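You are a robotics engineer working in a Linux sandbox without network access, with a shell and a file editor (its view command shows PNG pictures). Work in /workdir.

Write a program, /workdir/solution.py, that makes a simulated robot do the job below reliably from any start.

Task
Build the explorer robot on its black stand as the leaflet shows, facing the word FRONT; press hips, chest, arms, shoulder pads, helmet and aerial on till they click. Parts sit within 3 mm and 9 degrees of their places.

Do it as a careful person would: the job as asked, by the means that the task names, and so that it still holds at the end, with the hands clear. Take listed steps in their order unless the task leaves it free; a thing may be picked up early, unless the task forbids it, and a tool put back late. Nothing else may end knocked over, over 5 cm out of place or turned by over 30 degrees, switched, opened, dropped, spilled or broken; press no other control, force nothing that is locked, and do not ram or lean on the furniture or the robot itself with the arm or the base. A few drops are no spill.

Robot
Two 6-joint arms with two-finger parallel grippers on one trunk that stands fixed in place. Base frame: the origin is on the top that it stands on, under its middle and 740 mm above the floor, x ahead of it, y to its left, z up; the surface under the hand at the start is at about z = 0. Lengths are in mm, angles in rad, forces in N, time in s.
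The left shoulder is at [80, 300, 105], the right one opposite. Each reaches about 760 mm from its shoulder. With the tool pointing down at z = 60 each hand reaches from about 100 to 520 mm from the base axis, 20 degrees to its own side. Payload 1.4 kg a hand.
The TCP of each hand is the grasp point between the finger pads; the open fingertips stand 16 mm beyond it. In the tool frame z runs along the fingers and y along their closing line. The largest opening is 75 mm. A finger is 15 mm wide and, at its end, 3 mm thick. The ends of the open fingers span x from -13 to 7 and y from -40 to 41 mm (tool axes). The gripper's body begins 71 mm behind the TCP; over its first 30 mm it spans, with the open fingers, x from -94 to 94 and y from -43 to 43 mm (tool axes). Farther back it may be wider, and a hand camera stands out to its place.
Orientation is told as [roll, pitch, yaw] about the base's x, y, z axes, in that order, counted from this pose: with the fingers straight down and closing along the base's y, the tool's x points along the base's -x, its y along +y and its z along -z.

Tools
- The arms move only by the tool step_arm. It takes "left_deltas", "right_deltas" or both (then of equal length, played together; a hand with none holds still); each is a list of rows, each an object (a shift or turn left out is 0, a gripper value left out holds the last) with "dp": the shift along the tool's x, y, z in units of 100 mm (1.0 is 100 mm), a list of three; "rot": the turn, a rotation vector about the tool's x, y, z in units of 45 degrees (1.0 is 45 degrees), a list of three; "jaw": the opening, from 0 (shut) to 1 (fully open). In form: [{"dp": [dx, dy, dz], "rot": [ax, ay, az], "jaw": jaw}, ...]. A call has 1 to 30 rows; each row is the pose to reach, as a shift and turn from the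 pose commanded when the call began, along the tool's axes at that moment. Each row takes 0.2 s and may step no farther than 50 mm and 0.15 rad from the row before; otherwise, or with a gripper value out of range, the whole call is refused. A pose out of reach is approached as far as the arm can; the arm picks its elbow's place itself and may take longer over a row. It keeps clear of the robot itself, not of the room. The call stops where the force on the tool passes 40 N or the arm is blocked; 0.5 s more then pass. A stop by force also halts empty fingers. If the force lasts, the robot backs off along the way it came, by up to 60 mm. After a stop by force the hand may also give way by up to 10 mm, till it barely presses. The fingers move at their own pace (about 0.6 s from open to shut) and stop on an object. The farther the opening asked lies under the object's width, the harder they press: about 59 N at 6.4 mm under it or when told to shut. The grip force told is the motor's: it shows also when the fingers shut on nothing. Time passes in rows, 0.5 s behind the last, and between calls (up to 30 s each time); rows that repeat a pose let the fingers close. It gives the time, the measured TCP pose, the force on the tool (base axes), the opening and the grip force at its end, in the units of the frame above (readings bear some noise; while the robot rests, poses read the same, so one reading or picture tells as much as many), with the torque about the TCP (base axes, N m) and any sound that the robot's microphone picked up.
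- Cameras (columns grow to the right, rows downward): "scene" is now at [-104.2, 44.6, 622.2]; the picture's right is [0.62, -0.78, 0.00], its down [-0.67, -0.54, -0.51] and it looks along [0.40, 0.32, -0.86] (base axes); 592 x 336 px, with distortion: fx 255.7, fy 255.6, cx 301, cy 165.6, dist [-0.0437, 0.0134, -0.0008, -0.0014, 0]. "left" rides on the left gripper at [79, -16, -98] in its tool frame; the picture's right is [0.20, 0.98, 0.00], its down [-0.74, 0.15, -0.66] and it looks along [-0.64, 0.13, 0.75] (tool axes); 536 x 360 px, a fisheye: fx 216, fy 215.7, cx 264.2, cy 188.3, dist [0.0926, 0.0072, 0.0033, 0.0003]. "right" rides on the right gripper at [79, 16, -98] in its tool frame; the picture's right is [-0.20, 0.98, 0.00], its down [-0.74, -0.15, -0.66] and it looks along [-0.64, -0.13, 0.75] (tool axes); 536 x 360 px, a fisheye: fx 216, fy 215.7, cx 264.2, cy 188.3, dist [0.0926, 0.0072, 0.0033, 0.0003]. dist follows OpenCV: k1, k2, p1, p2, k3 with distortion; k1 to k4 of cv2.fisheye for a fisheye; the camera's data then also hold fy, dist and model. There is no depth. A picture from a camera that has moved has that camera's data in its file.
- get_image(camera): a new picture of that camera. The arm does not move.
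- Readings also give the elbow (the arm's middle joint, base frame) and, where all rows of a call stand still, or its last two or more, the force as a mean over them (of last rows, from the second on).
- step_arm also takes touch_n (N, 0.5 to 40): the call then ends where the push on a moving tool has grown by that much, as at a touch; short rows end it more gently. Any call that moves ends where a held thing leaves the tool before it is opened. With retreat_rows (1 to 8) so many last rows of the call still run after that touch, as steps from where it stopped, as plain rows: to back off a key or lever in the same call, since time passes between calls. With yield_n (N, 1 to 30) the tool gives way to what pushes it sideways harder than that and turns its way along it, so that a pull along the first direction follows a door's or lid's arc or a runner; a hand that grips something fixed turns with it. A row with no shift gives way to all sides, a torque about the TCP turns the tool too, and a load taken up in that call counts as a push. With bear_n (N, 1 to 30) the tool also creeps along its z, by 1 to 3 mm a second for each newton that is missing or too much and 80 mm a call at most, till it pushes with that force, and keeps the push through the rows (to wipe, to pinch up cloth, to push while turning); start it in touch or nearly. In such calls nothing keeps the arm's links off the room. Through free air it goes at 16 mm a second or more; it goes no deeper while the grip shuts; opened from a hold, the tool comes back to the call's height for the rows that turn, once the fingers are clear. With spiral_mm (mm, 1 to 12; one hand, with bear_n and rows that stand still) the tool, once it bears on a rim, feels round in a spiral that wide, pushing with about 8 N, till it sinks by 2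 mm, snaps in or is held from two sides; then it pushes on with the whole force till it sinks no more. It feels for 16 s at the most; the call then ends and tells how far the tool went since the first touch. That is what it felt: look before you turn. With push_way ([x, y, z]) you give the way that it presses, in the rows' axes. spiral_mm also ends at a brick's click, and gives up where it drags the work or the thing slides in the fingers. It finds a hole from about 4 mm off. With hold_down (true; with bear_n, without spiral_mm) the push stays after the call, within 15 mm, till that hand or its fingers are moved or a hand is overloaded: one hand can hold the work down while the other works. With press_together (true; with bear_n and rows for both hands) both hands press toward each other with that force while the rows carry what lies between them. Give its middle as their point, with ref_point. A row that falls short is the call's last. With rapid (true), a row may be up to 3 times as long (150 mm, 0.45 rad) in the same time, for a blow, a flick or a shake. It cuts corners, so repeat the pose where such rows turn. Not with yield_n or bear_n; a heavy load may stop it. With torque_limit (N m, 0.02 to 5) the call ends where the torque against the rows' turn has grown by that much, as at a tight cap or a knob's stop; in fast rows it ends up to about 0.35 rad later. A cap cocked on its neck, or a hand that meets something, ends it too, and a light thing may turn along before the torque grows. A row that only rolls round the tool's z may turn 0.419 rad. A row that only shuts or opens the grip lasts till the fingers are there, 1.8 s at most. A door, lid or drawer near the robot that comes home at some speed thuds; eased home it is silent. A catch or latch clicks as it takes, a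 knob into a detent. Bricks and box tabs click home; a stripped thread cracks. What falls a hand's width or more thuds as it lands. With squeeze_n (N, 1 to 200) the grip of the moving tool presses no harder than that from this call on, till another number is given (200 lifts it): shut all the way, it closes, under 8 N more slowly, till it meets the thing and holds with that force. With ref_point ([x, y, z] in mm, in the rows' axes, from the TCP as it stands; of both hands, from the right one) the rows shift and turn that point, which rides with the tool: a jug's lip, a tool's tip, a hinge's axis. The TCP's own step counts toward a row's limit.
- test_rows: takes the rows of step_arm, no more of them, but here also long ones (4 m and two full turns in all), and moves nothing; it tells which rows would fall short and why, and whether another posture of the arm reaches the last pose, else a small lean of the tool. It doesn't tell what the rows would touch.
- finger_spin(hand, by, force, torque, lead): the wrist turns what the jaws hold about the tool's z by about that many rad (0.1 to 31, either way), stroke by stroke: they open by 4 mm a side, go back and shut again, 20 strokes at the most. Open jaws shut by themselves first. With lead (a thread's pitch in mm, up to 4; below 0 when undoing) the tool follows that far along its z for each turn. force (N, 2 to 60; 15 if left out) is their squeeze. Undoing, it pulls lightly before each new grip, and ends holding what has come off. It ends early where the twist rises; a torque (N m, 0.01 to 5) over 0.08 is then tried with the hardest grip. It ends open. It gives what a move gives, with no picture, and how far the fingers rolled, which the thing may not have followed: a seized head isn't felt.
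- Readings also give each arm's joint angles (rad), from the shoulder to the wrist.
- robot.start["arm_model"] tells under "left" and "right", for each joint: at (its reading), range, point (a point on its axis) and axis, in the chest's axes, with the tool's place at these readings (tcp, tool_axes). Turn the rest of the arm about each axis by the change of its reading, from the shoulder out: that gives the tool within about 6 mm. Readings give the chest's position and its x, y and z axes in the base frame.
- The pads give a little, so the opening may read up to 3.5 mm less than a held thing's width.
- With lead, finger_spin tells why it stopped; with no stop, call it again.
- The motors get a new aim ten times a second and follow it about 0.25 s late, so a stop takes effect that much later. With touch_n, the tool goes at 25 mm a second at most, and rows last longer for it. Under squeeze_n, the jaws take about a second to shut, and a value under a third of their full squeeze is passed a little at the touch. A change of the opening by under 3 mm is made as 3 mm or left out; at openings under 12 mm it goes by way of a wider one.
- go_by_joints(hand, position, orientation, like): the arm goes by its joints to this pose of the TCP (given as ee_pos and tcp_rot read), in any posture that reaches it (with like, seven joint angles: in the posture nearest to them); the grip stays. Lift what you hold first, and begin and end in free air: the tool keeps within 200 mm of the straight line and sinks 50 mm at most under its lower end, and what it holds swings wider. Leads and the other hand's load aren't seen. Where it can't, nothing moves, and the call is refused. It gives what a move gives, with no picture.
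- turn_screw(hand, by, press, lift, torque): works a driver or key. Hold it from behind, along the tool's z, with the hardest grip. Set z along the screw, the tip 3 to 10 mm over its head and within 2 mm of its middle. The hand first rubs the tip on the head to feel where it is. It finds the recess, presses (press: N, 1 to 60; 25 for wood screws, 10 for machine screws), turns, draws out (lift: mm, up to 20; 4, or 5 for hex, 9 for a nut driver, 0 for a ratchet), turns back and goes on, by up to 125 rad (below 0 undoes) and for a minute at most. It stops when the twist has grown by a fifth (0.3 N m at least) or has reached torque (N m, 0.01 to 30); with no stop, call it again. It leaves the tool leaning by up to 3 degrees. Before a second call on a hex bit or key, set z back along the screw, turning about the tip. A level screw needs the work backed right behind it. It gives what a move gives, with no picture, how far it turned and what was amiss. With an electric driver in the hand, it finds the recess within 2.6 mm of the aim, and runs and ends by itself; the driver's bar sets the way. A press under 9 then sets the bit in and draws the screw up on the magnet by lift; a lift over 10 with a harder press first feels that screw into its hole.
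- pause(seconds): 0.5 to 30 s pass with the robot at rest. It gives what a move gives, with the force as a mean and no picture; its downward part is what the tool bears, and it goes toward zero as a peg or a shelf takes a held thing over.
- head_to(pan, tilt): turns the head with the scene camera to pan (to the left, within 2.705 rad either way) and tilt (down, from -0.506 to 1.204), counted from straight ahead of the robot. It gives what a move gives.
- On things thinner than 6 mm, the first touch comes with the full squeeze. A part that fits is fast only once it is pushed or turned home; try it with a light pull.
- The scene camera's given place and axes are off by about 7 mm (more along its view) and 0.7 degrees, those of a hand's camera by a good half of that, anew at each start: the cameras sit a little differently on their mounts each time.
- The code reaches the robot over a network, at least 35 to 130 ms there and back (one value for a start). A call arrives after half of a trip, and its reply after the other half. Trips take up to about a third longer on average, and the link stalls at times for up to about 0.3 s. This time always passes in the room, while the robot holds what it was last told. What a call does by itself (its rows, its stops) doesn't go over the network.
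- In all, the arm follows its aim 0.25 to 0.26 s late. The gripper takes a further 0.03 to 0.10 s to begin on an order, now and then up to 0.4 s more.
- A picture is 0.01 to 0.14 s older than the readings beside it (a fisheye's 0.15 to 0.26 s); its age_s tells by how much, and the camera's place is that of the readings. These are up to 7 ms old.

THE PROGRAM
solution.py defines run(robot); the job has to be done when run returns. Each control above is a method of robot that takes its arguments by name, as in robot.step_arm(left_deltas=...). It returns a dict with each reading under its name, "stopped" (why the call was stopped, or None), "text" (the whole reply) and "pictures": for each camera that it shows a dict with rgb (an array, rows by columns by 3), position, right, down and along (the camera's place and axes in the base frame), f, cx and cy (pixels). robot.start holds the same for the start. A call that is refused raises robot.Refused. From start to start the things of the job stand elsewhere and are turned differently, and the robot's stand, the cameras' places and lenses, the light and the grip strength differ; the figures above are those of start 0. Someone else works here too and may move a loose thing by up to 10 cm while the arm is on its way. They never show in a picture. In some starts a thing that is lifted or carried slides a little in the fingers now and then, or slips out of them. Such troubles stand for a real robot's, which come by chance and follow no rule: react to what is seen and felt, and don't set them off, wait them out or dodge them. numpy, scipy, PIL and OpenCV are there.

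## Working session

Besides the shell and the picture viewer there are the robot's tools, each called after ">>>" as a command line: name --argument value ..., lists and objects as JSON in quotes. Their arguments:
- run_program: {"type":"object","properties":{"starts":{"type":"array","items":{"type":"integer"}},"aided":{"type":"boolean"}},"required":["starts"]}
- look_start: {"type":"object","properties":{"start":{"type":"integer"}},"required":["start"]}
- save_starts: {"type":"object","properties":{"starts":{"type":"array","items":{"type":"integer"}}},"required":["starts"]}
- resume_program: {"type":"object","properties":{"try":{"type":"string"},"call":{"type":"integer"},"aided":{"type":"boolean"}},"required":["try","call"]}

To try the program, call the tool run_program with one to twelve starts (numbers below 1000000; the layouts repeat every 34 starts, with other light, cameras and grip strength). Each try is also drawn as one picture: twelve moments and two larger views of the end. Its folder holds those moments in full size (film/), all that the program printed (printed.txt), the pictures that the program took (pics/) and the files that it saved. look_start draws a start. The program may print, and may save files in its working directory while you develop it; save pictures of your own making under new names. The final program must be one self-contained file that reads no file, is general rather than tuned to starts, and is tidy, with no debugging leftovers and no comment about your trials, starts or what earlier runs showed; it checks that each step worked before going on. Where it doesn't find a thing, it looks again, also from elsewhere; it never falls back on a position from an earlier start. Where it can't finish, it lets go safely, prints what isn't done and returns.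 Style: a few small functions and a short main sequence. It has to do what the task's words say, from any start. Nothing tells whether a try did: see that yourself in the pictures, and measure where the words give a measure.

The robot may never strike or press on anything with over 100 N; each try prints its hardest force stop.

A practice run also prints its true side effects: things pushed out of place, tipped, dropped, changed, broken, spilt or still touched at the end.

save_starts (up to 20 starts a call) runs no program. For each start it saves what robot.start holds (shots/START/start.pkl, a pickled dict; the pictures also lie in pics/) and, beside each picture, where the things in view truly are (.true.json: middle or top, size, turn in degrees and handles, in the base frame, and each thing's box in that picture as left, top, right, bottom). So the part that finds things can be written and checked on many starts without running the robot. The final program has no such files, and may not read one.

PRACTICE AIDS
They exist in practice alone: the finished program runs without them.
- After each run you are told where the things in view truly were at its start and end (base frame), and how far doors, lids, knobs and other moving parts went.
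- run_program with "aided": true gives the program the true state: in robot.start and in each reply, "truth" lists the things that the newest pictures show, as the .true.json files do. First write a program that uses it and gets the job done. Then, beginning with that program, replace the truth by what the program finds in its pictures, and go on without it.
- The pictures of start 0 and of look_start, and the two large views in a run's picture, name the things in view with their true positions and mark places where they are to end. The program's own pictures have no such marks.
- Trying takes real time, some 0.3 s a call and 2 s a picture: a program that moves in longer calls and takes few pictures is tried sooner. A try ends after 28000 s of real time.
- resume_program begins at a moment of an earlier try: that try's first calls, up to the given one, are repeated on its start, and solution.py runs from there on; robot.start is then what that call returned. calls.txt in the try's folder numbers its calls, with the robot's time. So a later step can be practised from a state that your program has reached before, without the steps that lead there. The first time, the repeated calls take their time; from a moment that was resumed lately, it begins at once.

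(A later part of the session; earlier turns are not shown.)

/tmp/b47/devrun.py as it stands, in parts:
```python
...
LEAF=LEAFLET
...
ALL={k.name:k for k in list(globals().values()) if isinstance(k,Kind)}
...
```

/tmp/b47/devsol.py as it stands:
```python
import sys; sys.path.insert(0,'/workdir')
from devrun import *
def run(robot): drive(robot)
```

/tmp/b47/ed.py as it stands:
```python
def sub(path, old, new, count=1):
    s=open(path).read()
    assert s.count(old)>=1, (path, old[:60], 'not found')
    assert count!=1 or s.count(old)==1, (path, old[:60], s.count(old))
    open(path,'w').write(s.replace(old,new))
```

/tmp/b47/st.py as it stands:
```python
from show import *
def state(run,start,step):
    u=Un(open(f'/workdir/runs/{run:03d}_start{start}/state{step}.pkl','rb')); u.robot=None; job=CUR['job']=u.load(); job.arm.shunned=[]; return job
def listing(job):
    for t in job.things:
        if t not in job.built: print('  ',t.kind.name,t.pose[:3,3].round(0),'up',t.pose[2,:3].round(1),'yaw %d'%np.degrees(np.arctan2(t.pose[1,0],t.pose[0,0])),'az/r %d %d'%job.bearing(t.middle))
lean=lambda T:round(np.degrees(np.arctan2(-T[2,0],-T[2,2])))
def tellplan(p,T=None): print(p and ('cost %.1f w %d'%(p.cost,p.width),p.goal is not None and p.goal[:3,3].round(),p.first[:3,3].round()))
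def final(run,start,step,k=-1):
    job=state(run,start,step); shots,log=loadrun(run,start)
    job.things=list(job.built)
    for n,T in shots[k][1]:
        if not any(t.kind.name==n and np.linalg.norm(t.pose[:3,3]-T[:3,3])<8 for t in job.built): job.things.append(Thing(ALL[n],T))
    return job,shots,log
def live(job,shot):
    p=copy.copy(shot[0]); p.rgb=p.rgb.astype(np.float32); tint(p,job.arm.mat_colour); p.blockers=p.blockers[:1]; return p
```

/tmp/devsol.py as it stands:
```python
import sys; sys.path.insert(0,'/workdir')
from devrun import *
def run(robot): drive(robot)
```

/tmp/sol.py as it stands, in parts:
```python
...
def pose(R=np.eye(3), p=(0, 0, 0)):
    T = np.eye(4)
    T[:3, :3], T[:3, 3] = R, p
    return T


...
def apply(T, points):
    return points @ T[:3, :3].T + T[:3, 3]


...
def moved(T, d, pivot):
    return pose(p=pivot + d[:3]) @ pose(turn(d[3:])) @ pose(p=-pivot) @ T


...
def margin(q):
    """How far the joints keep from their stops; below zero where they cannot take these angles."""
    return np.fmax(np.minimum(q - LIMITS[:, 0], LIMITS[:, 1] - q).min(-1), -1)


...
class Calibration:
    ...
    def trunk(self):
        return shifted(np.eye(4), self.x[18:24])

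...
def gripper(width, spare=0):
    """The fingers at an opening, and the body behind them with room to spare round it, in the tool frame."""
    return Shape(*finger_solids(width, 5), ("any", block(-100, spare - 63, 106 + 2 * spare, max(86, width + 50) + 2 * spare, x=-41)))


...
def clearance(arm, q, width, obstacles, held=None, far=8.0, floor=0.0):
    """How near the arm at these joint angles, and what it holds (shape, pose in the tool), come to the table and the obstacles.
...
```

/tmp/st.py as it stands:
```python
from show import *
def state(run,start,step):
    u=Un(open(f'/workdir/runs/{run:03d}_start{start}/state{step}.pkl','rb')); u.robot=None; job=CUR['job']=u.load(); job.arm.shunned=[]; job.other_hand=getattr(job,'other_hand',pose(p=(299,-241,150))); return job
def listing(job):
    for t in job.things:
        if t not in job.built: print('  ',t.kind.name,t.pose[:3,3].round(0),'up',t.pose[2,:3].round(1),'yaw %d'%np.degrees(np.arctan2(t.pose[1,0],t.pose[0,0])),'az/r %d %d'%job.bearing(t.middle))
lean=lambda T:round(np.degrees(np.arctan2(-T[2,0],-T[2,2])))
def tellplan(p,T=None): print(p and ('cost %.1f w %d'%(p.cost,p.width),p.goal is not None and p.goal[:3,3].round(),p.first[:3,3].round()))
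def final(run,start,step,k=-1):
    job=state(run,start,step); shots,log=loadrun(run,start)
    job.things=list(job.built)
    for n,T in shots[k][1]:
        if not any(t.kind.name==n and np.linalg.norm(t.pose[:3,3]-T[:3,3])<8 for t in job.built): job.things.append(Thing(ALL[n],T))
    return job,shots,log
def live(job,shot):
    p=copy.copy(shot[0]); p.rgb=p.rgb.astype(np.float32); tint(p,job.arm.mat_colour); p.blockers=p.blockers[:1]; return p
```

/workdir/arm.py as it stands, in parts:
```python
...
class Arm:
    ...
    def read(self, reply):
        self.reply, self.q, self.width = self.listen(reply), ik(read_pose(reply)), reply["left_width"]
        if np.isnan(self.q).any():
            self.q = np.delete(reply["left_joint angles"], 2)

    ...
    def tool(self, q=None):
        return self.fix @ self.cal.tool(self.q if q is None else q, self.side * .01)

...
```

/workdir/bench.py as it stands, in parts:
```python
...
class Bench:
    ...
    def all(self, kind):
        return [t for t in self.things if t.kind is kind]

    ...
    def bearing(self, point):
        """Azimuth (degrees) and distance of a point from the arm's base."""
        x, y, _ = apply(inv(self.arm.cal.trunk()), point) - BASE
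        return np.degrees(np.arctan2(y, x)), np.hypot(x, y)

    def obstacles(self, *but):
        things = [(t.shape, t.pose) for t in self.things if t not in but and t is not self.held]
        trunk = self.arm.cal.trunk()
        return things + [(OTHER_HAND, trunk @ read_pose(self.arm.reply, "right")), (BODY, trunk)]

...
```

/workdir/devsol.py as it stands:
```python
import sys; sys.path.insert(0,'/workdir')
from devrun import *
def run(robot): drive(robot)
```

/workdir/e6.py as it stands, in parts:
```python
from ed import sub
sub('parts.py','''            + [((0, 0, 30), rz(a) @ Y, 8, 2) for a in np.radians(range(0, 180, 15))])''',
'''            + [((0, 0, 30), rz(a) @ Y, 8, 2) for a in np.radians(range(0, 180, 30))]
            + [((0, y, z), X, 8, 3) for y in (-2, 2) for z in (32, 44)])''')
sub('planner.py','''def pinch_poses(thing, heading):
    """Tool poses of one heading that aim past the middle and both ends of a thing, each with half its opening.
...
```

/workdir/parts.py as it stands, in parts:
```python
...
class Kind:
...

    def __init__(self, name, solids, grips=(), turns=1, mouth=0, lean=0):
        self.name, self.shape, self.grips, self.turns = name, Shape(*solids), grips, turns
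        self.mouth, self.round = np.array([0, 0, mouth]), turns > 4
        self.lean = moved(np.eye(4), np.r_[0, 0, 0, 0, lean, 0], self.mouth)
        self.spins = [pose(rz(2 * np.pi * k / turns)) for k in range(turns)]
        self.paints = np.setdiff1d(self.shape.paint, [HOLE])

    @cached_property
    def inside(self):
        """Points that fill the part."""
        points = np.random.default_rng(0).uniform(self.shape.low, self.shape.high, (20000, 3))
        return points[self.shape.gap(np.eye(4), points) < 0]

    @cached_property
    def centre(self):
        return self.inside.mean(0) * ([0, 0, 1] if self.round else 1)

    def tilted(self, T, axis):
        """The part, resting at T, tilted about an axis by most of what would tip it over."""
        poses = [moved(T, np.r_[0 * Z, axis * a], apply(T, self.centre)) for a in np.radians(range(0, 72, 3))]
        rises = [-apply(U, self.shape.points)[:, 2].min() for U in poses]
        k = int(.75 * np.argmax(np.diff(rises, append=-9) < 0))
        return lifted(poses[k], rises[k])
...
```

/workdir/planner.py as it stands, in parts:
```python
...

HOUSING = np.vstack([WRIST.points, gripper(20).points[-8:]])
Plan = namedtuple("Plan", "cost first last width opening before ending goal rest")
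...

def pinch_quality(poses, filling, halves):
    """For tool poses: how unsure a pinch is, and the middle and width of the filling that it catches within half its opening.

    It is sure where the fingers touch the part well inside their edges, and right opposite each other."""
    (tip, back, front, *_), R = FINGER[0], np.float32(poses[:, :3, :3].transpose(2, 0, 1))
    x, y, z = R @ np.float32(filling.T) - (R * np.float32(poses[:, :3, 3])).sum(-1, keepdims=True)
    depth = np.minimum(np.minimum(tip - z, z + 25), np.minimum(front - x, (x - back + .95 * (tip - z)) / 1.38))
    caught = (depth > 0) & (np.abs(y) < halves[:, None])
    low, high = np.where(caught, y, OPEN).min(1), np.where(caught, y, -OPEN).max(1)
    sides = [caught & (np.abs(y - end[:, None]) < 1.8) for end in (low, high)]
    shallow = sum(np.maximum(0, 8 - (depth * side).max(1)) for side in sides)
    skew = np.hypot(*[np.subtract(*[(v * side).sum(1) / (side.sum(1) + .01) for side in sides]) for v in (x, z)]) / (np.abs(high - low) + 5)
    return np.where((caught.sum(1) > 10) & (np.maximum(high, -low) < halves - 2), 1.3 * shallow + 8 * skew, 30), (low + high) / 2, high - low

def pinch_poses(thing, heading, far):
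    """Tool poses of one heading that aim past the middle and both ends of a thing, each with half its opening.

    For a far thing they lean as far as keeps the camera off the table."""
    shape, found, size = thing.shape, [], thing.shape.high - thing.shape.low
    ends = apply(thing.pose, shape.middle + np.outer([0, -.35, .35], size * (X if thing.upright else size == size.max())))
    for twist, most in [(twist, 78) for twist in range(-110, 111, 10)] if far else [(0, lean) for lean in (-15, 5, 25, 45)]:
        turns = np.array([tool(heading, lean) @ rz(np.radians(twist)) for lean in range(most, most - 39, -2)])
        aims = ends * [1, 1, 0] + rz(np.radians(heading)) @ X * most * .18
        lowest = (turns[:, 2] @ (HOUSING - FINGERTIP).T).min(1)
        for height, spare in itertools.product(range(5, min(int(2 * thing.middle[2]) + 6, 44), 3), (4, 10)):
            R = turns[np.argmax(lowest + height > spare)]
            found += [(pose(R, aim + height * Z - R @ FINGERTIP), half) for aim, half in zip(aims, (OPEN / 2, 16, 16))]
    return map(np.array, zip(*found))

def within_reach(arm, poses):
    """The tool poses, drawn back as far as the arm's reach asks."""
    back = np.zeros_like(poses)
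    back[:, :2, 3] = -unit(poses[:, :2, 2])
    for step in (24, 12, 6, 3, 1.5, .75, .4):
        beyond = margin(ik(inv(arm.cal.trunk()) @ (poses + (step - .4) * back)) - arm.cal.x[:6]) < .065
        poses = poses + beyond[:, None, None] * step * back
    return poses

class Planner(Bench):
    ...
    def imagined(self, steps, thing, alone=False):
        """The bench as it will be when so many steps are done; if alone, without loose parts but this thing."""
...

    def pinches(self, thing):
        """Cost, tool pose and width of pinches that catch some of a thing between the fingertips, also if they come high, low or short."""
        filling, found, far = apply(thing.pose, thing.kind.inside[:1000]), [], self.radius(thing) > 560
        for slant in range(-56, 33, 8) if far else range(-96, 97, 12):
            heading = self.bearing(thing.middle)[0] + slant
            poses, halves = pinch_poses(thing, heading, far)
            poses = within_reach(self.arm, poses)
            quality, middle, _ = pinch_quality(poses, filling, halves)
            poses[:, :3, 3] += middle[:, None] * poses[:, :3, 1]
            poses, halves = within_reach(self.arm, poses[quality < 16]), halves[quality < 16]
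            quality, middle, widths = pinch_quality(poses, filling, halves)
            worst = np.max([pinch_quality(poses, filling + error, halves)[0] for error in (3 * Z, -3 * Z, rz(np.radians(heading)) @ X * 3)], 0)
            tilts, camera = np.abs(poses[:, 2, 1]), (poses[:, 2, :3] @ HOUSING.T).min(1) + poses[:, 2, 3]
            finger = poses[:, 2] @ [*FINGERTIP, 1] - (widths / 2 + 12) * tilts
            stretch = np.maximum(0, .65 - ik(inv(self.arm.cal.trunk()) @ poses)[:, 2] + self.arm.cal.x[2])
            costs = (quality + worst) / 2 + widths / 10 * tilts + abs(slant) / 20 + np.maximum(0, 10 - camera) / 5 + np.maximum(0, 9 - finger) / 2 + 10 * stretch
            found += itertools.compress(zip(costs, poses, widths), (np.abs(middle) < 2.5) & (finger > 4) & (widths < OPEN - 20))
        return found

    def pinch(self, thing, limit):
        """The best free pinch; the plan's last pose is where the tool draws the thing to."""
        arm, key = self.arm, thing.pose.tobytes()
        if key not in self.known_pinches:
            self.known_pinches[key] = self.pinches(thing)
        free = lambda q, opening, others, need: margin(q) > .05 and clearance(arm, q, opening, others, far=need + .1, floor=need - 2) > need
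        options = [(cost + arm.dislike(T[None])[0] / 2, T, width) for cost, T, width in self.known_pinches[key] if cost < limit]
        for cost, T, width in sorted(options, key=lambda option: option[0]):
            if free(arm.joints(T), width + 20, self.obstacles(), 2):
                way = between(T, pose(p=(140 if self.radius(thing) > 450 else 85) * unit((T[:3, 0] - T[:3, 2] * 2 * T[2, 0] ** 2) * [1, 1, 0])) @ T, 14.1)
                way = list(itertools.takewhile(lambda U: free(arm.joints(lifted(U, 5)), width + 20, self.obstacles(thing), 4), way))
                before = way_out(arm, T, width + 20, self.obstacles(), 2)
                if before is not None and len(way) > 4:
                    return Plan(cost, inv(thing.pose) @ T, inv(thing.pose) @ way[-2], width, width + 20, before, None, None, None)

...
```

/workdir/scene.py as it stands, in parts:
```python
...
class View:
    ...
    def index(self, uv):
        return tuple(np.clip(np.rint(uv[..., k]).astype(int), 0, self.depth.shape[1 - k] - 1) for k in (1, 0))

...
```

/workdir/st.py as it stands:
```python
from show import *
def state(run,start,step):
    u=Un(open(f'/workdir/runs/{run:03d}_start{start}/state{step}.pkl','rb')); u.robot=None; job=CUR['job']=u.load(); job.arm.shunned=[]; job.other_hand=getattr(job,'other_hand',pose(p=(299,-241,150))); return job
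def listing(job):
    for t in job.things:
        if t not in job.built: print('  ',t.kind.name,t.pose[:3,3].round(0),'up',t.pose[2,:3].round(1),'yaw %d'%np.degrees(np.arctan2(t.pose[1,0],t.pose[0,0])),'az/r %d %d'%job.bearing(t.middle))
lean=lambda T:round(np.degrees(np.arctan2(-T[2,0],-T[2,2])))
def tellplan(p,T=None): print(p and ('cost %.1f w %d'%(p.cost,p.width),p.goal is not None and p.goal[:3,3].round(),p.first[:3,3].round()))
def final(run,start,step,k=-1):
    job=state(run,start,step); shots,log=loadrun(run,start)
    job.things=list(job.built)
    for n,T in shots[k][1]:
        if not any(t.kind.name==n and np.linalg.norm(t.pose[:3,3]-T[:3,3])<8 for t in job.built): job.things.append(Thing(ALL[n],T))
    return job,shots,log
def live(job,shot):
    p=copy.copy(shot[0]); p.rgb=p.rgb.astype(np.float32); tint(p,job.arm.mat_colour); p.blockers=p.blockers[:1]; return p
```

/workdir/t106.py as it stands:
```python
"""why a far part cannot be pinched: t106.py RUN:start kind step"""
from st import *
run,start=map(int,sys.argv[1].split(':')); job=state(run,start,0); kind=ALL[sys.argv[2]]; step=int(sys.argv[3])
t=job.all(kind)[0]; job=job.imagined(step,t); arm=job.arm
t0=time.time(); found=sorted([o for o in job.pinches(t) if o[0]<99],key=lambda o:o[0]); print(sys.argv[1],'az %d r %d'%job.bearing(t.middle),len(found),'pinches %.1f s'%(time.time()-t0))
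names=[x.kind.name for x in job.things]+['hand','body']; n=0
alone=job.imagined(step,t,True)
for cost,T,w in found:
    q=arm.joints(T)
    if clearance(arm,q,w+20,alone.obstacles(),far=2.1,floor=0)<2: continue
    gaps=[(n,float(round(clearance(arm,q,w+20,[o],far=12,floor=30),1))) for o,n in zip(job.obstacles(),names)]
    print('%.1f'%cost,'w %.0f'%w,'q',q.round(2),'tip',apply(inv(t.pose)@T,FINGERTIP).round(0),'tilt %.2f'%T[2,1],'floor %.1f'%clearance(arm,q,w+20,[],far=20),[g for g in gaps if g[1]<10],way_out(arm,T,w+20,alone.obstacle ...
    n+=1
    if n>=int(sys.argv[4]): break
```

View /workdir/v/a.png

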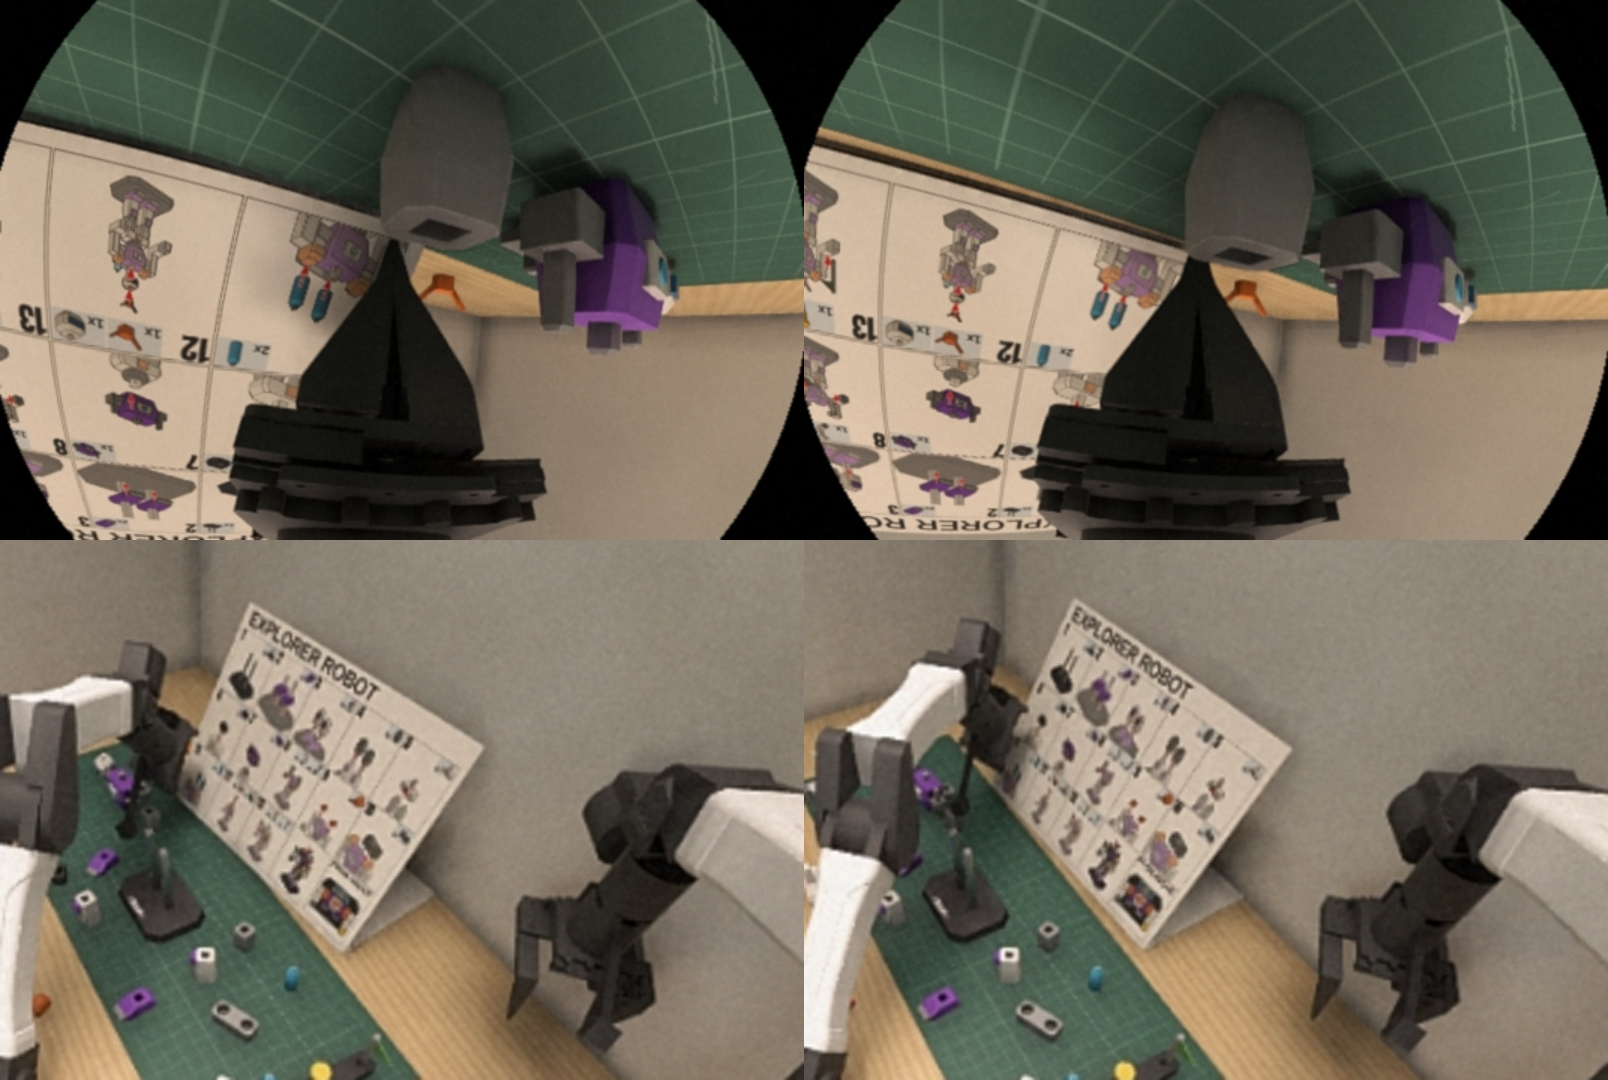

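```bash
cd /workdir && cp devsol.py solution.py && cat > t109.py <<'E'
"""heavy search for pinches: t109.py RUN:start kind step [leaflet shift]"""
from st import *
run,start=map(int,sys.argv[1].split(':')); job=state(run,start,0); kind=ALL[sys.argv[2]]; step=int(sys.argv[3])
t=job.all(kind)[0]; job=job.imagined(step,t,True); arm=job.arm
if len(sys.argv)>4:
    L=job.all(LEAFLET)[0]; L.pose=moved(L.pose,np.r_[0,0,0,0,0,-float(sys.argv[4])/400],apply(L.pose,np.array([190,0,0.])))
rng=np.random.default_rng(0); filling=apply(t.pose,kind.inside[:1000]); az=job.bearing(t.middle)[0]
hand=np.vstack([gripper(24).dots[::2],WRIST.dots[::2]]); LEAF=job.all(LEAFLET)[0]
def evaluate(P):
    poses=np.array([pose(R,p[3:6]-R@FINGERTIP) for p in P for R in [tool(az+p[0],p[1])@rz(np.radians(p[2]))]]); halves=P[:,6]
    quality,middle,widths=pinch_quality(poses,filling,halves)
    poses[:,:3,3]+=middle[:,None]*poses[:,:3,1]; P[:,3:6]+=middle[:,None]*poses[:,:3,1]
    quality,middle,widths=pinch_quality(poses,filling,halves)
    worst=np.max([pinch_quality(poses,filling+e,halves)[0] for e in (3*Z,-3*Z,rz(np.radians(az))@X*3)],0)
    tilts,camera=np.abs(poses[:,2,1]),(poses[:,2,:3]@HOUSING.T).min(1)+poses[:,2,3]
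    finger=poses[:,2]@[*FINGERTIP,1]-(widths/2+12)*tilts
    q=ik(inv(arm.cal.trunk())@poses)-arm.cal.x[:6]
    gap=np.array([LEAF.shape.gap(LEAF.pose,apply(T,hand)).min() for T in poses])
    costs=(quality+worst)/2+widths/10*tilts+np.maximum(0,10-camera)/5+np.maximum(0,9-finger)/2+10*np.maximum(0,.65-q[:,2])+np.maximum(0,12-gap)/3
    ok=(margin(q)>.06)&(finger>4)&(camera>4)&(gap>5)&(widths>0)&(widths<55)&(np.abs(middle)<2.5)
    return np.where(ok,costs,99),poses,widths,gap,q
n=8000; t0=time.time()
P=np.c_[rng.uniform((-60,35,-110),(35,78,110),(n,3)),filling[rng.integers(len(filling),size=n)]+rng.normal(0,5,(n,3)),rng.choice([12,16,37],n)]
for it in range(8):
    c,poses,widths,gap,q=evaluate(P); o=np.argsort(c); print(it,(c<99).sum(),c[o[:3]].round(1),end=' ')
    if it<7:
        keep=P[o[:40]]; P=np.vstack([keep,keep[rng.integers(40,size=1500)]+rng.normal(0,1,(1500,7))*[6,3,10,3,3,2,0]*.8**it])
print('%.0f s'%(time.time()-t0))
for k in o[:2]: print(sys.argv[1],'%.1f'%c[k],P[k,:3].round(),'w %.0f'%widths[k],'q',q[k].round(2),'tip',apply(inv(t.pose)@poses[k],FINGERTIP).round(0),'tilt %.2f'%poses[k][2,1],'leaf %.0f'%gap[k],'clear %.1f'%clearance(arm,q[k],widths[k]+20,job.obstacles(),far=10))
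E
export OMP_NUM_THREADS=1; (for s in 57:26 56:23 57:32; do python3 t109.py $s aerial 6; done > /tmp/a.txt &  for s in 56:24 57:25; do python3 t109.py $s aerial 6; done; python3 t109.py 56:22 chest 6; wait; cat /tmp/a.txt)
```

```text
0 6 [17.  20.8 22. ] 1 84 [11.9 12.9 13.5] 2 874 [ 9.5  9.7 10.6] 3 851 [8.  8.4 8.5] 4 846 [8. 8. 8.] 5 755 [7.5 7.6 7.9] 6 890 [7.5 7.6 7.6] 7 1035 [7.5 7.6 7.6] 4 s
56:24 7.5 [ 14.  62. -98.] w 5 q [-0.06  1.35  0.59  0.18  1.85  1.83] tip [18.  6. 21.] tilt -0.88 leaf 35 clear -2.1
56:24 7.6 [ 13.  63. -99.] w 5 q [-0.06  1.34  0.62  0.14  1.83  1.84] tip [18.  6. 21.] tilt -0.88 leaf 35 clear -2.3
0 6 [17.4 22.6 24.9] 1 88 [13.  13.7 14.2] 2 848 [11.3 12.1 12.1] 3 889 [10.3 10.3 10.5] 4 969 [8.4 9.5 9.6] 5 869 [8.4 8.5 8.5] 6 718 [8.4 8.5 8.5] 7 786 [8.3 8.3 8.3] 4 s
57:25 8.3 [ 16.  63. -99.] w 5 q [0.   1.36 0.58 0.16 1.87 1.89] tip [18.  6. 21.] tilt -0.88 leaf 36 clear -0.9
57:25 8.3 [ 16.  61. -99.] w 5 q [-0.    1.39  0.48  0.25  1.85  1.88] tip [18.  6. 20.] tilt -0.87 leaf 39 clear -0.8
0 883 [10.2 12.1 12.5] 1 1066 [8.3 8.4 9.4] 2 1198 [6.9 7.5 7.5] 3 1281 [5.  5.1 5.4] 4 1167 [4.6 5.  5. ] 5 1031 [4.5 4.6 4.8] 6 1142 [4.5 4.6 4.6] 7 1221 [4.5 4.5 4.6] 4 s
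56:22 4.5 [  9.  41. -17.] w 54 q [0.06 1.11 0.65 0.67 1.69 0.42] tip [ 4.  3. 17.] tilt -0.20 leaf 13 clear -2.3
56:22 4.5 [  9.  41. -18.] w 53 q [0.06 1.11 0.66 0.67 1.7  0.43] tip [ 4.  3. 18.] tilt -0.20 leaf 12 clear -1.5
0 1 [26.4 99.  99. ] 1 3 [25.2 26.4 30.6] 2 35 [20.4 21.1 24. ] 3 405 [17.9 18.  18.2] 4 722 [13.4 13.5 13.8] 5 965 [12.2 12.5 12.6] 6 1064 [11.6 11.8 12. ] 7 1117 [11.4 11.6 11.6] 4 s
57:26 11.4 [-39.  67.  91.] w 5 q [-0.19  1.3   0.68  0.12  0.81 -1.99] tip [-25.   4.  23.] tilt 0.92 leaf 11 clear 0.0
57:26 11.6 [-40.  67.  90.] w 5 q [-0.19  1.33  0.63  0.15  0.79 -1.98] tip [-25.   5.  22.] tilt 0.92 leaf 13 clear -0.3
0 0 [99. 99. 99.] 1 0 [99. 99. 99.] 2 0 [99. 99. 99.] 3 0 [99. 99. 99.] 4 0 [99. 99. 99.] 5 0 [99. 99. 99.] 6 0 [99. 99. 99.] 7 0 [99. 99. 99.] 4 s
56:23 99.0 [   1.   47. -101.] w 24 q [-0.09   nan   nan   nan  1.57  1.7 ] tip [-15.  15.   0.] tilt -0.71 leaf 1 clear 10.0
56:23 99.0 [-58.  70.  91.] w 16 q [-0.2    nan   nan   nan  0.55 -2.28] tip [ 2. -2.  6.] tilt 0.94 leaf 22 clear 10.0
0 0 [99. 99. 99.] 1 0 [99. 99. 99.] 2 0 [99. 99. 99.] 3 0 [99. 99. 99.] 4 0 [99. 99. 99.] 5 0 [99. 99. 99.] 6 0 [99. 99. 99.] 7 0 [99. 99. 99.] 5 s
57:32 99.0 [   1.   47. -101.] w 24 q [-0.06   nan   nan   nan  1.47  1.74] tip [-18.   9.   1.] tilt -0.71 leaf 21 clear 10.0
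57:32 99.0 [-58.  70.  91.] w 15 q [-0.18   nan   nan   nan  0.45 -2.35] tip [-0. -2.  6.] tilt 0.94 leaf 60 clear 10.0
```

```bash
cd /workdir && export OMP_NUM_THREADS=1; (for s in 57:26 56:23 57:32; do python3 t109.py $s aerial 6 45; done > /tmp/a.txt &  for s in 57:26 56:23 57:32; do python3 t109.py $s aerial 6 80; done; wait; cat /tmp/a.txt) | grep -v "^0 "
```

```text
57:26 1.5 [  -2.   47. -117.] w 4 q [-0.07  1.23  0.66  0.39  1.51  2.  ] tip [20. 10. 18.] tilt -0.66 leaf 18 clear -0.8
57:26 1.6 [   2.   48. -114.] w 4 q [-0.06  1.2   0.71  0.36  1.57  1.99] tip [20. 10. 19.] tilt -0.68 leaf 17 clear -0.8
56:23 4.3 [   5.   56. -108.] w 5 q [-0.01  1.31  0.6   0.24  1.7   1.91] tip [20.  8. 20.] tilt -0.79 leaf 14 clear -4.7
56:23 4.3 [   7.   56. -108.] w 4 q [-0.01  1.3   0.61  0.24  1.73  1.93] tip [19.  7. 20.] tilt -0.79 leaf 12 clear -4.0
57:32 5.3 [   8.   58. -102.] w 4 q [-0.02  1.31  0.6   0.32  1.61  1.87] tip [17.  4. 20.] tilt -0.83 leaf 26 clear 4.7
57:32 5.3 [  15.   58. -100.] w 4 q [0.02 1.29 0.65 0.29 1.74 1.91] tip [16.  4. 20.] tilt -0.84 leaf 13 clear 4.7
57:26 2.6 [  -9.   48. -121.] w 4 q [-0.1   1.25  0.62  0.4   1.4   1.98] tip [21. 10. 19.] tilt -0.64 leaf 12 clear -0.3
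57:26 2.8 [  -9.   49. -120.] w 4 q [-0.1   1.25  0.62  0.39  1.39  1.96] tip [21. 10. 19.] tilt -0.65 leaf 12 clear -0.2
56:23 7.0 [-31.  64.  64.] w 5 q [-0.04  1.31  0.59  0.14  1.13 -1.42] tip [20.  6. 20.] tilt 0.81 leaf 14 clear -6.0
56:23 7.1 [-31.  65.  64.] w 5 q [-0.04  1.3   0.63  0.1   1.12 -1.41] tip [20.  6. 20.] tilt 0.81 leaf 13 clear -6.4
57:32 7.2 [-19.  64.  62.] w 4 q [ 0.    1.31  0.59  0.25  1.21 -1.2 ] tip [17.  3. 20.] tilt 0.79 leaf 12 clear 3.2
57:32 7.2 [-18.  63.  64.] w 5 q [ 0.01  1.31  0.57  0.28  1.23 -1.23] tip [17.  3. 20.] tilt 0.80 leaf 11 clear 3.2
```

```bash
cd /workdir && python3 - <<'E'
import re
s=open('planner.py').read()
a=s.index('def pinch_quality'); b=s.index('def pinch_poses')
s=s[:a]+'''def pinch_quality(poses, filling, halves):
    """For tool poses: how unsure a pinch is, and the middle and width of the filling that it catches within half its opening.

    It is sure where the fingers touch the part well inside their edges, right opposite each other, and nowhere while open."""
    (tip, back, front, *_), R = FINGER[0], np.float32(poses[:, :3, :3].transpose(2, 0, 1))
    x, y, z = R @ np.float32(filling.T) - (R * np.float32(poses[:, :3, 3])).sum(-1, keepdims=True)
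    depth = np.minimum(np.minimum(tip - z, front - x), (x - back + .95 * (tip - z)) / 1.38)
    caught = (depth > 0) & (z > -25) & (np.abs(y) < halves[:, None])
    low, high = np.where(caught, y, OPEN).min(1), np.where(caught, y, -OPEN).max(1)
    sides = [caught & (np.abs(y - end[:, None]) < 1.8) for end in (low, high)]
    shallow = sum(np.maximum(0, 8 - (depth * side).max(1)) for side in sides)
    skew = np.hypot(*[np.subtract(*[(v * side).sum(1) / (side.sum(1) + .01) for side in sides]) for v in (x, z)]) / (np.abs(high - low) + 5)
    outside = np.maximum(y - high[:, None], low[:, None] - y)
    grazed = (np.minimum(depth + 3, 16 + .2 * (tip - z) - outside) * (outside > 7)).max(1).clip(0, 6)
    sound = (caught.sum(1) > 10) & (np.maximum(high, -low) < halves - 2)
    return np.where(sound, 1.3 * shallow + 8 * skew + 1.5 * grazed, 30), (low + high) / 2, high - low

'''+s[b:]
a=s.index('    def pinches(self'); b=s.index('    def pinch(self')
s=s[:a]+'''    def rate_pinches(self, thing, poses, halves):
        """Centres pinches on what they catch. Gives their poses, widths and costs; a good one also works if it comes high, low or short."""
        arm, filling, azimuth = self.arm, apply(thing.pose, thing.kind.inside[:1000]), self.bearing(thing.middle)[0]
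        poses = within_reach(arm, poses)
        poses[:, :3, 3] += pinch_quality(poses, filling, halves)[1][:, None] * poses[:, :3, 1]
        poses = within_reach(arm, poses)
        quality, middle, widths = pinch_quality(poses, filling, halves)
        worst = np.max([pinch_quality(poses, filling + error, halves)[0] for error in (3 * Z, -3 * Z, rz(np.radians(azimuth)) @ X * 3)], 0)
        q, tilts = ik(inv(arm.cal.trunk()) @ poses) - arm.cal.x[:6], np.abs(poses[:, 2, 1])
        housing = np.swapaxes(poses[:, :3, :3] @ HOUSING.T + poses[:, :3, 3:], 1, 2)
        room = np.min([housing[..., 2] + 2] + [t.shape.gap(t.pose, housing) for t in self.all(LEAFLET)], (0, 2))
        finger = poses[:, 2] @ [*FINGERTIP, 1] - (widths / 2 + 12) * tilts
        costs = (quality + worst) / 2 + widths / 10 * tilts + 3 * np.abs(q[:, 4] - np.pi / 2) + 10 * np.maximum(0, .65 - q[:, 2])
        costs += np.maximum(0, 12 - room) / 5 + np.maximum(0, 6 - room) + np.maximum(0, 9 - finger) / 2
        return poses, widths, np.where((np.abs(middle) < 2.5) & (finger > 4) & (widths < OPEN - 20) & (margin(q) > .06) & (quality < 30), costs, np.inf)

    def pinches(self, thing):
        """Cost, tool pose and width of many pinches of a thing; each is bettered by small random changes."""
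        (azimuth, radius), filling, dice = self.bearing(thing.middle), apply(thing.pose, thing.kind.inside[:1000]), np.random.default_rng(0)
        seeds = []
        for slant in range(-48, 33, 8) if radius > 560 else range(-96, 97, 12):
            poses, halves = pinch_poses(thing, azimuth + slant, radius > 560)
            poses = within_reach(self.arm, poses)
            seeds += itertools.compress(zip(poses, halves), pinch_quality(poses, filling, halves)[0] < 20)
        if not seeds:
            return []
        poses, halves = map(np.array, zip(*[seeds[k] for k in dice.permutation(len(seeds))[:300]]))
        poses, widths, costs = self.rate_pinches(thing, poses, halves)
        for spread in np.linspace(1, .3, 24):
            changes = dice.normal(0, spread, (len(poses), 6)) * [3, 3, 3, .06, .06, .06]
            tried = self.rate_pinches(thing, np.array([moved(T, d, apply(T, FINGERTIP)) for T, d in zip(poses, changes)]), halves)
            better = tried[2] < costs
            poses[better], widths[better], costs[better] = (values[better] for values in tried)
        return list(zip(costs, poses, widths))

'''+s[b:]
s=s.replace('HOUSING = np.vstack([WRIST.points, gripper(20).points[-8:]])','HOUSING = np.vstack([WRIST.dots[::3], WRIST.points, gripper(20).points[-8:]])')
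s=s.replace('arm, key = self.arm, thing.pose.tobytes()','arm, key = self.arm, b"".join(t.pose.tobytes() for t in [thing, *self.all(LEAFLET)])')
open('planner.py','w').write(s)
E
sed -i 's/^t0=time.time(); found/if len(sys.argv)>5:\n    L=job.all(LEAFLET)[0]; L.pose=moved(L.pose,np.r_[0,0,0,0,0,-float(sys.argv[5])\/297],apply(L.pose,np.array([87,0,0.])))\nt0=time.time(); found/' t106.py
export OMP_NUM_THREADS=1; (for s in 57:26 56:23 57:32; do python3 t106.py $s aerial 6 3; python3 t106.py $s aerial 6 3 45; done > /tmp/a.txt &  for s in 56:24 57:25; do python3 t106.py $s aerial 6 3; done; python3 t106.py 56:22 chest 6 4; python3 t106.py 52:9 helmet 6 4; wait; cat /tmp/a.txt)
```

```text
56:24 az 4 r 764 134 pinches 1.8 s
9.5 w 5 q [-0.06  1.31  0.65  0.12  1.84  1.85] tip [19.  5. 21.] tilt -0.88 floor 5.6 [('aerial', 6.4), ('chest', -16.4)] True
9.6 w 5 q [-0.06  1.33  0.61  0.06  1.38 -1.28] tip [19.  5. 21.] tilt 0.85 floor 4.5 [('aerial', 6.7), ('chest', -14.6)] True
9.9 w 5 q [-0.03  1.33  0.61  0.03  1.5  -1.25] tip [18.  5. 21.] tilt 0.86 floor 4.8 [('aerial', 6.6), ('chest', -13.5)] True
57:25 az 1 r 766 130 pinches 1.8 s
10.6 w 5 q [0.01 1.34 0.58 0.18 1.89 1.94] tip [19.  5. 21.] tilt -0.87 floor 4.3 [('aerial', 6.9), ('chest', -18.4)] True
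10.6 w 5 q [ 0.02  1.37  0.52  0.1   1.49 -1.25] tip [19.  6. 21.] tilt 0.86 floor 5.9 [('aerial', 6.7), ('right arm', -7.5), ('chest', -18.5)] True
10.8 w 5 q [-0.01  1.34  0.59  0.06  1.35 -1.33] tip [20.  7. 21.] tilt 0.88 floor 6.1 [('aerial', 6.6), ('right arm', -6.0), ('chest', -17.9)] True
56:22 az -3 r 650 38 pinches 2.6 s
24.1 w 54 q [0.07 1.01 0.85 0.44 1.79 0.43] tip [-11.   7.  26.] tilt -0.18 floor 14.5 [('leaflet', 3.1), ('chest', 5.4)] True
24.4 w 26 q [-0.2   1.22  0.85 -0.15  0.77  0.62] tip [-37.  25.  32.] tilt -0.76 floor 4.8 [('chest', 2.4)] True
52:9 az 11 r 743 100 pinches 2.1 s
16.8 w 28 q [-0.2   1.28  0.59  0.08  1.85  0.87] tip [-5. -6. 26.] tilt -0.61 floor 5.8 [('helmet', 5.0), ('chest', 2.9)] True
17.0 w 29 q [-0.18  1.3   0.57  0.1   1.93  0.9 ] tip [-5. -5. 24.] tilt -0.60 floor 3.7 [('helmet', 5.9), ('chest', 8.8)] True
17.6 w 27 q [-0.21  1.31  0.52  0.15  1.77  0.84] tip [-5. -5. 26.] tilt -0.61 floor 6.7 [('helmet', 4.2), ('chest', -1.9)] True
17.6 w 27 q [-0.21  1.3   0.53  0.14  1.78  0.82] tip [-4. -5. 26.] tilt -0.59 floor 6.8 [('helmet', 4.5), ('chest', -3.1)] True
57:26 az 1 r 716 115 pinches 1.9 s
13.1 w 6 q [-0.13  1.3   0.51  0.41  0.78 -1.62] tip [23.  5. 20.] tilt 0.79 floor 5.6 [('leaflet', 4.1), ('aerial', 7.0), ('helmet', 3.5)] True
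15.6 w 7 q [-0.15  1.24  0.73  0.17  0.7  -1.7 ] tip [23.  4. 21.] tilt 0.87 floor 5.3 [('leaflet', 5.5), ('aerial', 6.5), ('chest', 5.1), ('helmet', 1.7)] True
16.3 w 8 q [-0.12  1.22  0.69  0.28  0.84 -1.68] tip [22.  5. 20.] tilt 0.83 floor 4.0 [('leaflet', 2.0), ('aerial', 6.7), ('helmet', 6.7)] True
57:26 az 1 r 716 115 pinches 1.9 s
4.2 w 5 q [-0.15  1.31  0.58  0.03  1.33  0.76] tip [-23.   9.  19.] tilt -0.69 floor 5.2 [('aerial', 7.6)] True
4.3 w 5 q [-0.15  1.27  0.7  -0.07  1.35  0.79] tip [-23.   8.  19.] tilt -0.71 floor 5.1 [('aerial', 7.1)] True
5.0 w 5 q [-0.05  1.17  0.75  0.23  1.14 -1.31] tip [20.  7. 19.] tilt 0.73 floor 5.2 [('leaflet', 2.0), ('aerial', 7.4), ('chest', 1.1), ('helmet', -3.4)] True
56:23 az 1 r 748 103 pinches 2.4 s
21.1 w 6 q [-0.11  1.36  0.51  0.17  0.81 -1.7 ] tip [24.  3. 23.] tilt 0.88 floor 7.1 [('leaflet', 5.6), ('aerial', 6.2)] True
56:23 az 1 r 748 104 pinches 1.8 s
8.6 w 5 q [-0.03  1.27  0.64  0.08  1.16 -1.38] tip [20.  6. 20.] tilt 0.81 floor 5.7 [('leaflet', 7.9), ('aerial', 6.4)] True
9.3 w 5 q [-0.03  1.3   0.58  0.13  1.17 -1.35] tip [20.  6. 20.] tilt 0.79 floor 5.6 [('leaflet', 7.5), ('aerial', 6.8)] True
11.8 w 5 q [-0.03  1.32  0.49  0.22  1.19 -1.24] tip [21.  4. 22.] tilt 0.73 floor 3.6 [('leaflet', 9.7), ('aerial', 6.8)] True
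57:32 az 0 r 759 96 pinches 1.7 s
19.8 w 7 q [-0.09  1.32  0.72  0.05  0.82 -1.74] tip [21.  4. 22.] tilt 0.95 floor 4.7 [('leaflet', 6.5), ('aerial', 5.1), ('chest', -16.4)] True
20.1 w 7 q [-0.08  1.38  0.5   0.31  0.87 -1.7 ] tip [18.  4. 20.] tilt 0.91 floor 4.9 [('leaflet', 4.8), ('aerial', 6.0), ('chest', -8.8)] True
20.4 w 8 q [-0.04  1.32  0.6   0.33  1.06 -1.95] tip [15.  1. 21.] tilt 0.87 floor 5.6 [('leaflet', 3.6), ('aerial', 3.6), ('chest', 2.9)] True
57:32 az 0 r 759 96 pinches 2.1 s
10.5 w 4 q [ 0.02  1.34  0.5   0.31  1.3  -1.08] tip [17.  3. 20.] tilt 0.75 floor 3.4 [('leaflet', 4.3), ('aerial', 8.5), ('chest', -16.7)] True
10.9 w 4 q [-0.01  1.36  0.49  0.31  1.12 -1.28] tip [18.  8. 20.] tilt 0.80 floor 6.1 [('aerial', 8.0), ('chest', -14.7)] True
11.4 w 5 q [-0.05  1.33  0.6   0.2   0.97 -1.43] tip [19.  7. 21.] tilt 0.87 floor 5.8 [('aerial', 6.9), ('chest', -12.5)] True
```

```bash
cd /workdir && python3 - <<'E'
import re
from ed import sub
s=open('planner.py').read()
a=s.index('def pinch_poses'); b=s.index('def within_reach')
s=s[:a]+'''def pinch_poses(skin, azimuth, dice, count=100000):
    """Tool poses, turned every way that keeps the hand off the table, whose fingertips reach just past a point of a part's skin."""
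    poses, angles = np.tile(np.eye(4), (count, 1, 1)), dice.uniform((azimuth - 100, -78, -115), (azimuth + 100, 20, 115), (count, 3))
    poses[:, :3, :3] = Rot.from_euler("ZYZ", angles, degrees=True).as_matrix() @ DOWN
    poses[:, :3, 3] = dice.choice(skin, count) - poses[:, :3, :3] @ (FINGERTIP - 7 * Z)
    return poses[(poses[:, 2, :3] @ HOUSING[::4].T).min(1) + poses[:, 2, 3] > 2]

'''+s[b:]
a=s.index('    def pinches(self'); b=s.index('    def pinch(self')
s=s[:a]+'''    def pinches(self, thing):
        """Cost, tool pose and width of many pinches of a thing; each is bettered by small random changes."""
        dice = np.random.default_rng(0)
        poses = pinch_poses(apply(thing.pose, thing.kind.skin), self.bearing(thing.middle)[0], dice)
        poses = poses[margin(ik(inv(self.arm.cal.trunk()) @ poses) - self.arm.cal.x[:6]) > 0][:2000]
        halves = dice.choice([12, 18, OPEN / 2], len(poses))
        poses, widths, costs = self.rate_pinches(thing, poses, halves)
        for count, spread in zip(np.geomspace(600, 150, 20).astype(int), np.linspace(1, .3, 20)):
            poses, widths, costs, halves = (values[np.argsort(costs)[:count]] for values in (poses, widths, costs, halves))
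            changes = dice.normal(0, spread, (len(poses), 6)) * [3, 3, 3, .07, .07, .07]
            tried = self.rate_pinches(thing, np.reshape([moved(T, d, apply(T, FINGERTIP)) for T, d in zip(poses, changes)], (-1, 4, 4)), halves)
            better = tried[2] < costs
            poses[better], widths[better], costs[better] = (values[better] for values in tried)
        return list(zip(costs, poses, widths))

'''+s[b:]
s=s.replace('arm, filling, azimuth = self.arm, apply(thing.pose, thing.kind.inside[:1000]), self.bearing','arm, filling, azimuth = self.arm, apply(thing.pose, thing.kind.skin), self.bearing')
s=s.replace('widths / 10 * tilts + 3 * np.abs','(2 + widths / 10) * tilts + 3 * np.abs')
s=s.replace('filling','skin')
open('planner.py','w').write(s)
sub('parts.py','''    @cached_property
    def centre(self):''','''    @cached_property
    def skin(self):
        """Points just under its surface."""
        points = np.random.default_rng(0).uniform(self.shape.low, self.shape.high, (40000, 3))
        return points[np.abs(self.shape.gap(np.eye(4), points) + .5) < .5][:900]

    @cached_property
    def centre(self):''')
E
cat > t110.sh <<'E'
export OMP_NUM_THREADS=1; (for s in 57:26 56:23 57:32; do python3 t106.py $s aerial 6 2; python3 t106.py $s aerial 6 2 45; done > /tmp/a.txt &  for s in 56:24 57:25; do python3 t106.py $s aerial 6 2; done; python3 t106.py 56:22 chest 6 3; python3 t106.py 52:9 helmet 6 3; python3 t106.py 51:0 helmet 6 2;python3 t106.py 51:0 shin 0 2; wait; cat /tmp/a.txt)
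E
bash t110.sh; grep -n "inside" *.py | grep -v "^t[0-9]" | grep -v old | grep -v job_0
```

```text
56:24 az 4 r 764 75 pinches 1.3 s
12.0 w 5 q [-0.05  1.37  0.49  0.17  1.42 -1.25] tip [19.  5. 21.] tilt 0.83 floor 6.1 [('aerial', 6.7), ('chest', -14.2)] True
12.3 w 5 q [-0.06  1.36  0.51  0.29  1.82  1.94] tip [20.  5. 22.] tilt -0.83 floor 6.5 [('aerial', 7.6), ('chest', -17.4)] True
57:25 az 1 r 766 63 pinches 1.3 s
13.4 w 6 q [-0.01  1.31  0.65  0.11  1.81  1.82] tip [20.  4. 22.] tilt -0.89 floor 7.9 [('aerial', 7.5), ('chest', -18.4)] True
14.1 w 6 q [-0.04  1.34  0.61  0.1   1.68  1.74] tip [21.  6. 22.] tilt -0.89 floor 7.2 [('aerial', 7.6), ('chest', -18.0)] True
56:22 az -3 r 650 150 pinches 2.0 s
8.3 w 42 q [-0.06  0.99  0.9   0.52  1.4   1.07] tip [ 2. -1. 30.] tilt -0.65 floor 7.6 [('chest', 5.9)] True
10.2 w 47 q [-0.02  1.02  0.83  0.5   1.56  0.71] tip [-15.   4.  27.] tilt -0.47 floor 7.0 [('chest', 5.7)] True
10.5 w 41 q [-0.11  1.06  0.79  0.58  1.22  1.13] tip [-1. -2. 32.] tilt -0.69 floor 9.0 [('chest', 6.8)] True
52:9 az 11 r 743 53 pinches 1.9 s
20.9 w 21 q [-0.25  1.24  0.65  0.08  1.59  0.7 ] tip [ 6. -9. 24.] tilt -0.57 floor 7.3 [('helmet', 4.0), ('chest', -13.6)] True
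21.0 w 18 q [-0.28  1.25  0.66  0.08  1.49  0.87] tip [  6. -12.  24.] tilt -0.70 floor 5.8 [('helmet', 4.0), ('chest', -11.3)] True
21.7 w 14 q [-0.14  1.24  0.67  0.09  1.63 -0.89] tip [12. -4. 26.] tilt 0.72 floor 4.8 [('helmet', 2.1)] True
51:0 az 16 r 724 86 pinches 2.1 s
14.5 w 31 q [-0.3   1.21  0.66  0.19  1.75  0.78] tip [-0. -8. 24.] tilt -0.59 floor 3.8 [('helmet', 5.6), ('chest', -5.7)] True
14.7 w 30 q [-0.29  1.19  0.7   0.15  1.79  0.79] tip [-0. -9. 24.] tilt -0.59 floor 4.3 [('helmet', 4.8), ('chest', -4.4)] True
51:0 az -27 r 280 150 pinches 1.8 s
0.4 w 25 q [ 0.5   0.28  1.83  1.01  1.58 -0.31] tip [ 0.  1. 28.] tilt -0.01 floor 20.0 [('shin', 8.2)] True
0.4 w 25 q [ 0.49  0.12  2.01  0.82  1.54 -0.37] tip [-0.  2. 26.] tilt 0.01 floor 20.0 [('shin', 8.3)] True
57:26 az 1 r 716 150 pinches 1.6 s
14.5 w 7 q [-0.15  1.26  0.67  0.25  0.72 -1.73] tip [23.  6. 21.] tilt 0.86 floor 4.8 [('leaflet', 4.8), ('aerial', 6.4), ('helmet', 6.4)] True
16.1 w 5 q [-0.16  1.32  0.53  0.33  1.14  1.67] tip [24.  5. 22.] tilt -0.76 floor 2.2 [('leaflet', 4.3), ('aerial', 7.2), ('chest', 7.4)] True
57:26 az 1 r 716 150 pinches 1.7 s
4.8 w 5 q [-0.1   1.21  0.69  0.31  1.4   1.82] tip [22.  9. 19.] tilt -0.72 floor 7.0 [('leaflet', 7.0), ('aerial', 7.0), ('chest', 3.9)] True
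5.3 w 5 q [-0.14  1.29  0.62  0.02  1.36  0.76] tip [-24.   8.  20.] tilt -0.69 floor 5.8 [('aerial', 7.3)] True
56:23 az 1 r 748 114 pinches 1.5 s
19.4 w 6 q [-0.12  1.39  0.57 -0.06  1.04 -1.81] tip [-30.   7.  21.] tilt 0.94 floor 5.7 [('leaflet', 5.3), ('aerial', 3.4), ('chest', -2.8)] True
22.0 w 7 q [-0.12  1.32  0.64  0.03  0.79 -1.69] tip [24.  3. 23.] tilt 0.90 floor 6.2 [('leaflet', 4.3), ('aerial', 6.1), ('chest', 6.9)] True
56:23 az 1 r 748 114 pinches 1.3 s
12.8 w 6 q [-0.03  1.3   0.6   0.1   1.17 -1.38] tip [19.  8. 18.] tilt 0.80 floor 3.6 [('leaflet', 6.0), ('aerial', 6.5)] True
14.2 w 6 q [-0.08  1.3   0.59  0.19  1.45  1.67] tip [23.  5. 22.] tilt -0.82 floor 8.4 [('leaflet', 6.0), ('aerial', 7.8)] True
57:32 az 0 r 759 123 pinches 1.2 s
21.9 w 10 q [-0.07  1.31  0.71  0.13  0.91 -1.84] tip [18.  3. 20.] tilt 0.93 floor 3.8 [('leaflet', 7.4), ('aerial', 5.5), ('chest', -12.6)] True
22.6 w 6 q [-0.08  1.38  0.49  0.31  0.85 -1.6 ] tip [19.  1. 22.] tilt 0.89 floor 7.2 [('leaflet', 6.0), ('aerial', 5.3), ('chest', -11.6)] True
57:32 az 0 r 759 123 pinches 1.2 s
9.9 w 5 q [-0.    1.29  0.63  0.21  1.18 -1.26] tip [16.  3. 20.] tilt 0.82 floor 5.4 [('aerial', 7.9), ('chest', -12.5)] True
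12.1 w 5 q [ 0.01  1.34  0.49  0.37  1.24 -1.28] tip [18.  3. 21.] tilt 0.80 floor 7.0 [('aerial', 7.8), ('chest', -9.8)] True
e6.py:23:sub('planner.py','''        filling, found = apply(thing.pose, thing.kind.inside[:1000]), []
e6.py:27:''','''        filling, found, far = apply(thing.pose, thing.kind.inside[:1000]), [], self.radius(thing) > 560
parts.py:17:    def inside(self):
parts.py:30:        return self.inside.mean(0) * ([0, 0, 1] if self.round else 1)
planner.py:30:    It is sure where the fingers touch the part well inside their edges, right opposite each other, and nowhere while open."""
scene.py:200:        inside = [(x, -84, 0) for x in range(-200, 201, 20)]
scene.py:207:            score = level(inside) - level(outside)
shapes.py:84:        """How far points lie outside the shape (at least); below zero inside."""
```

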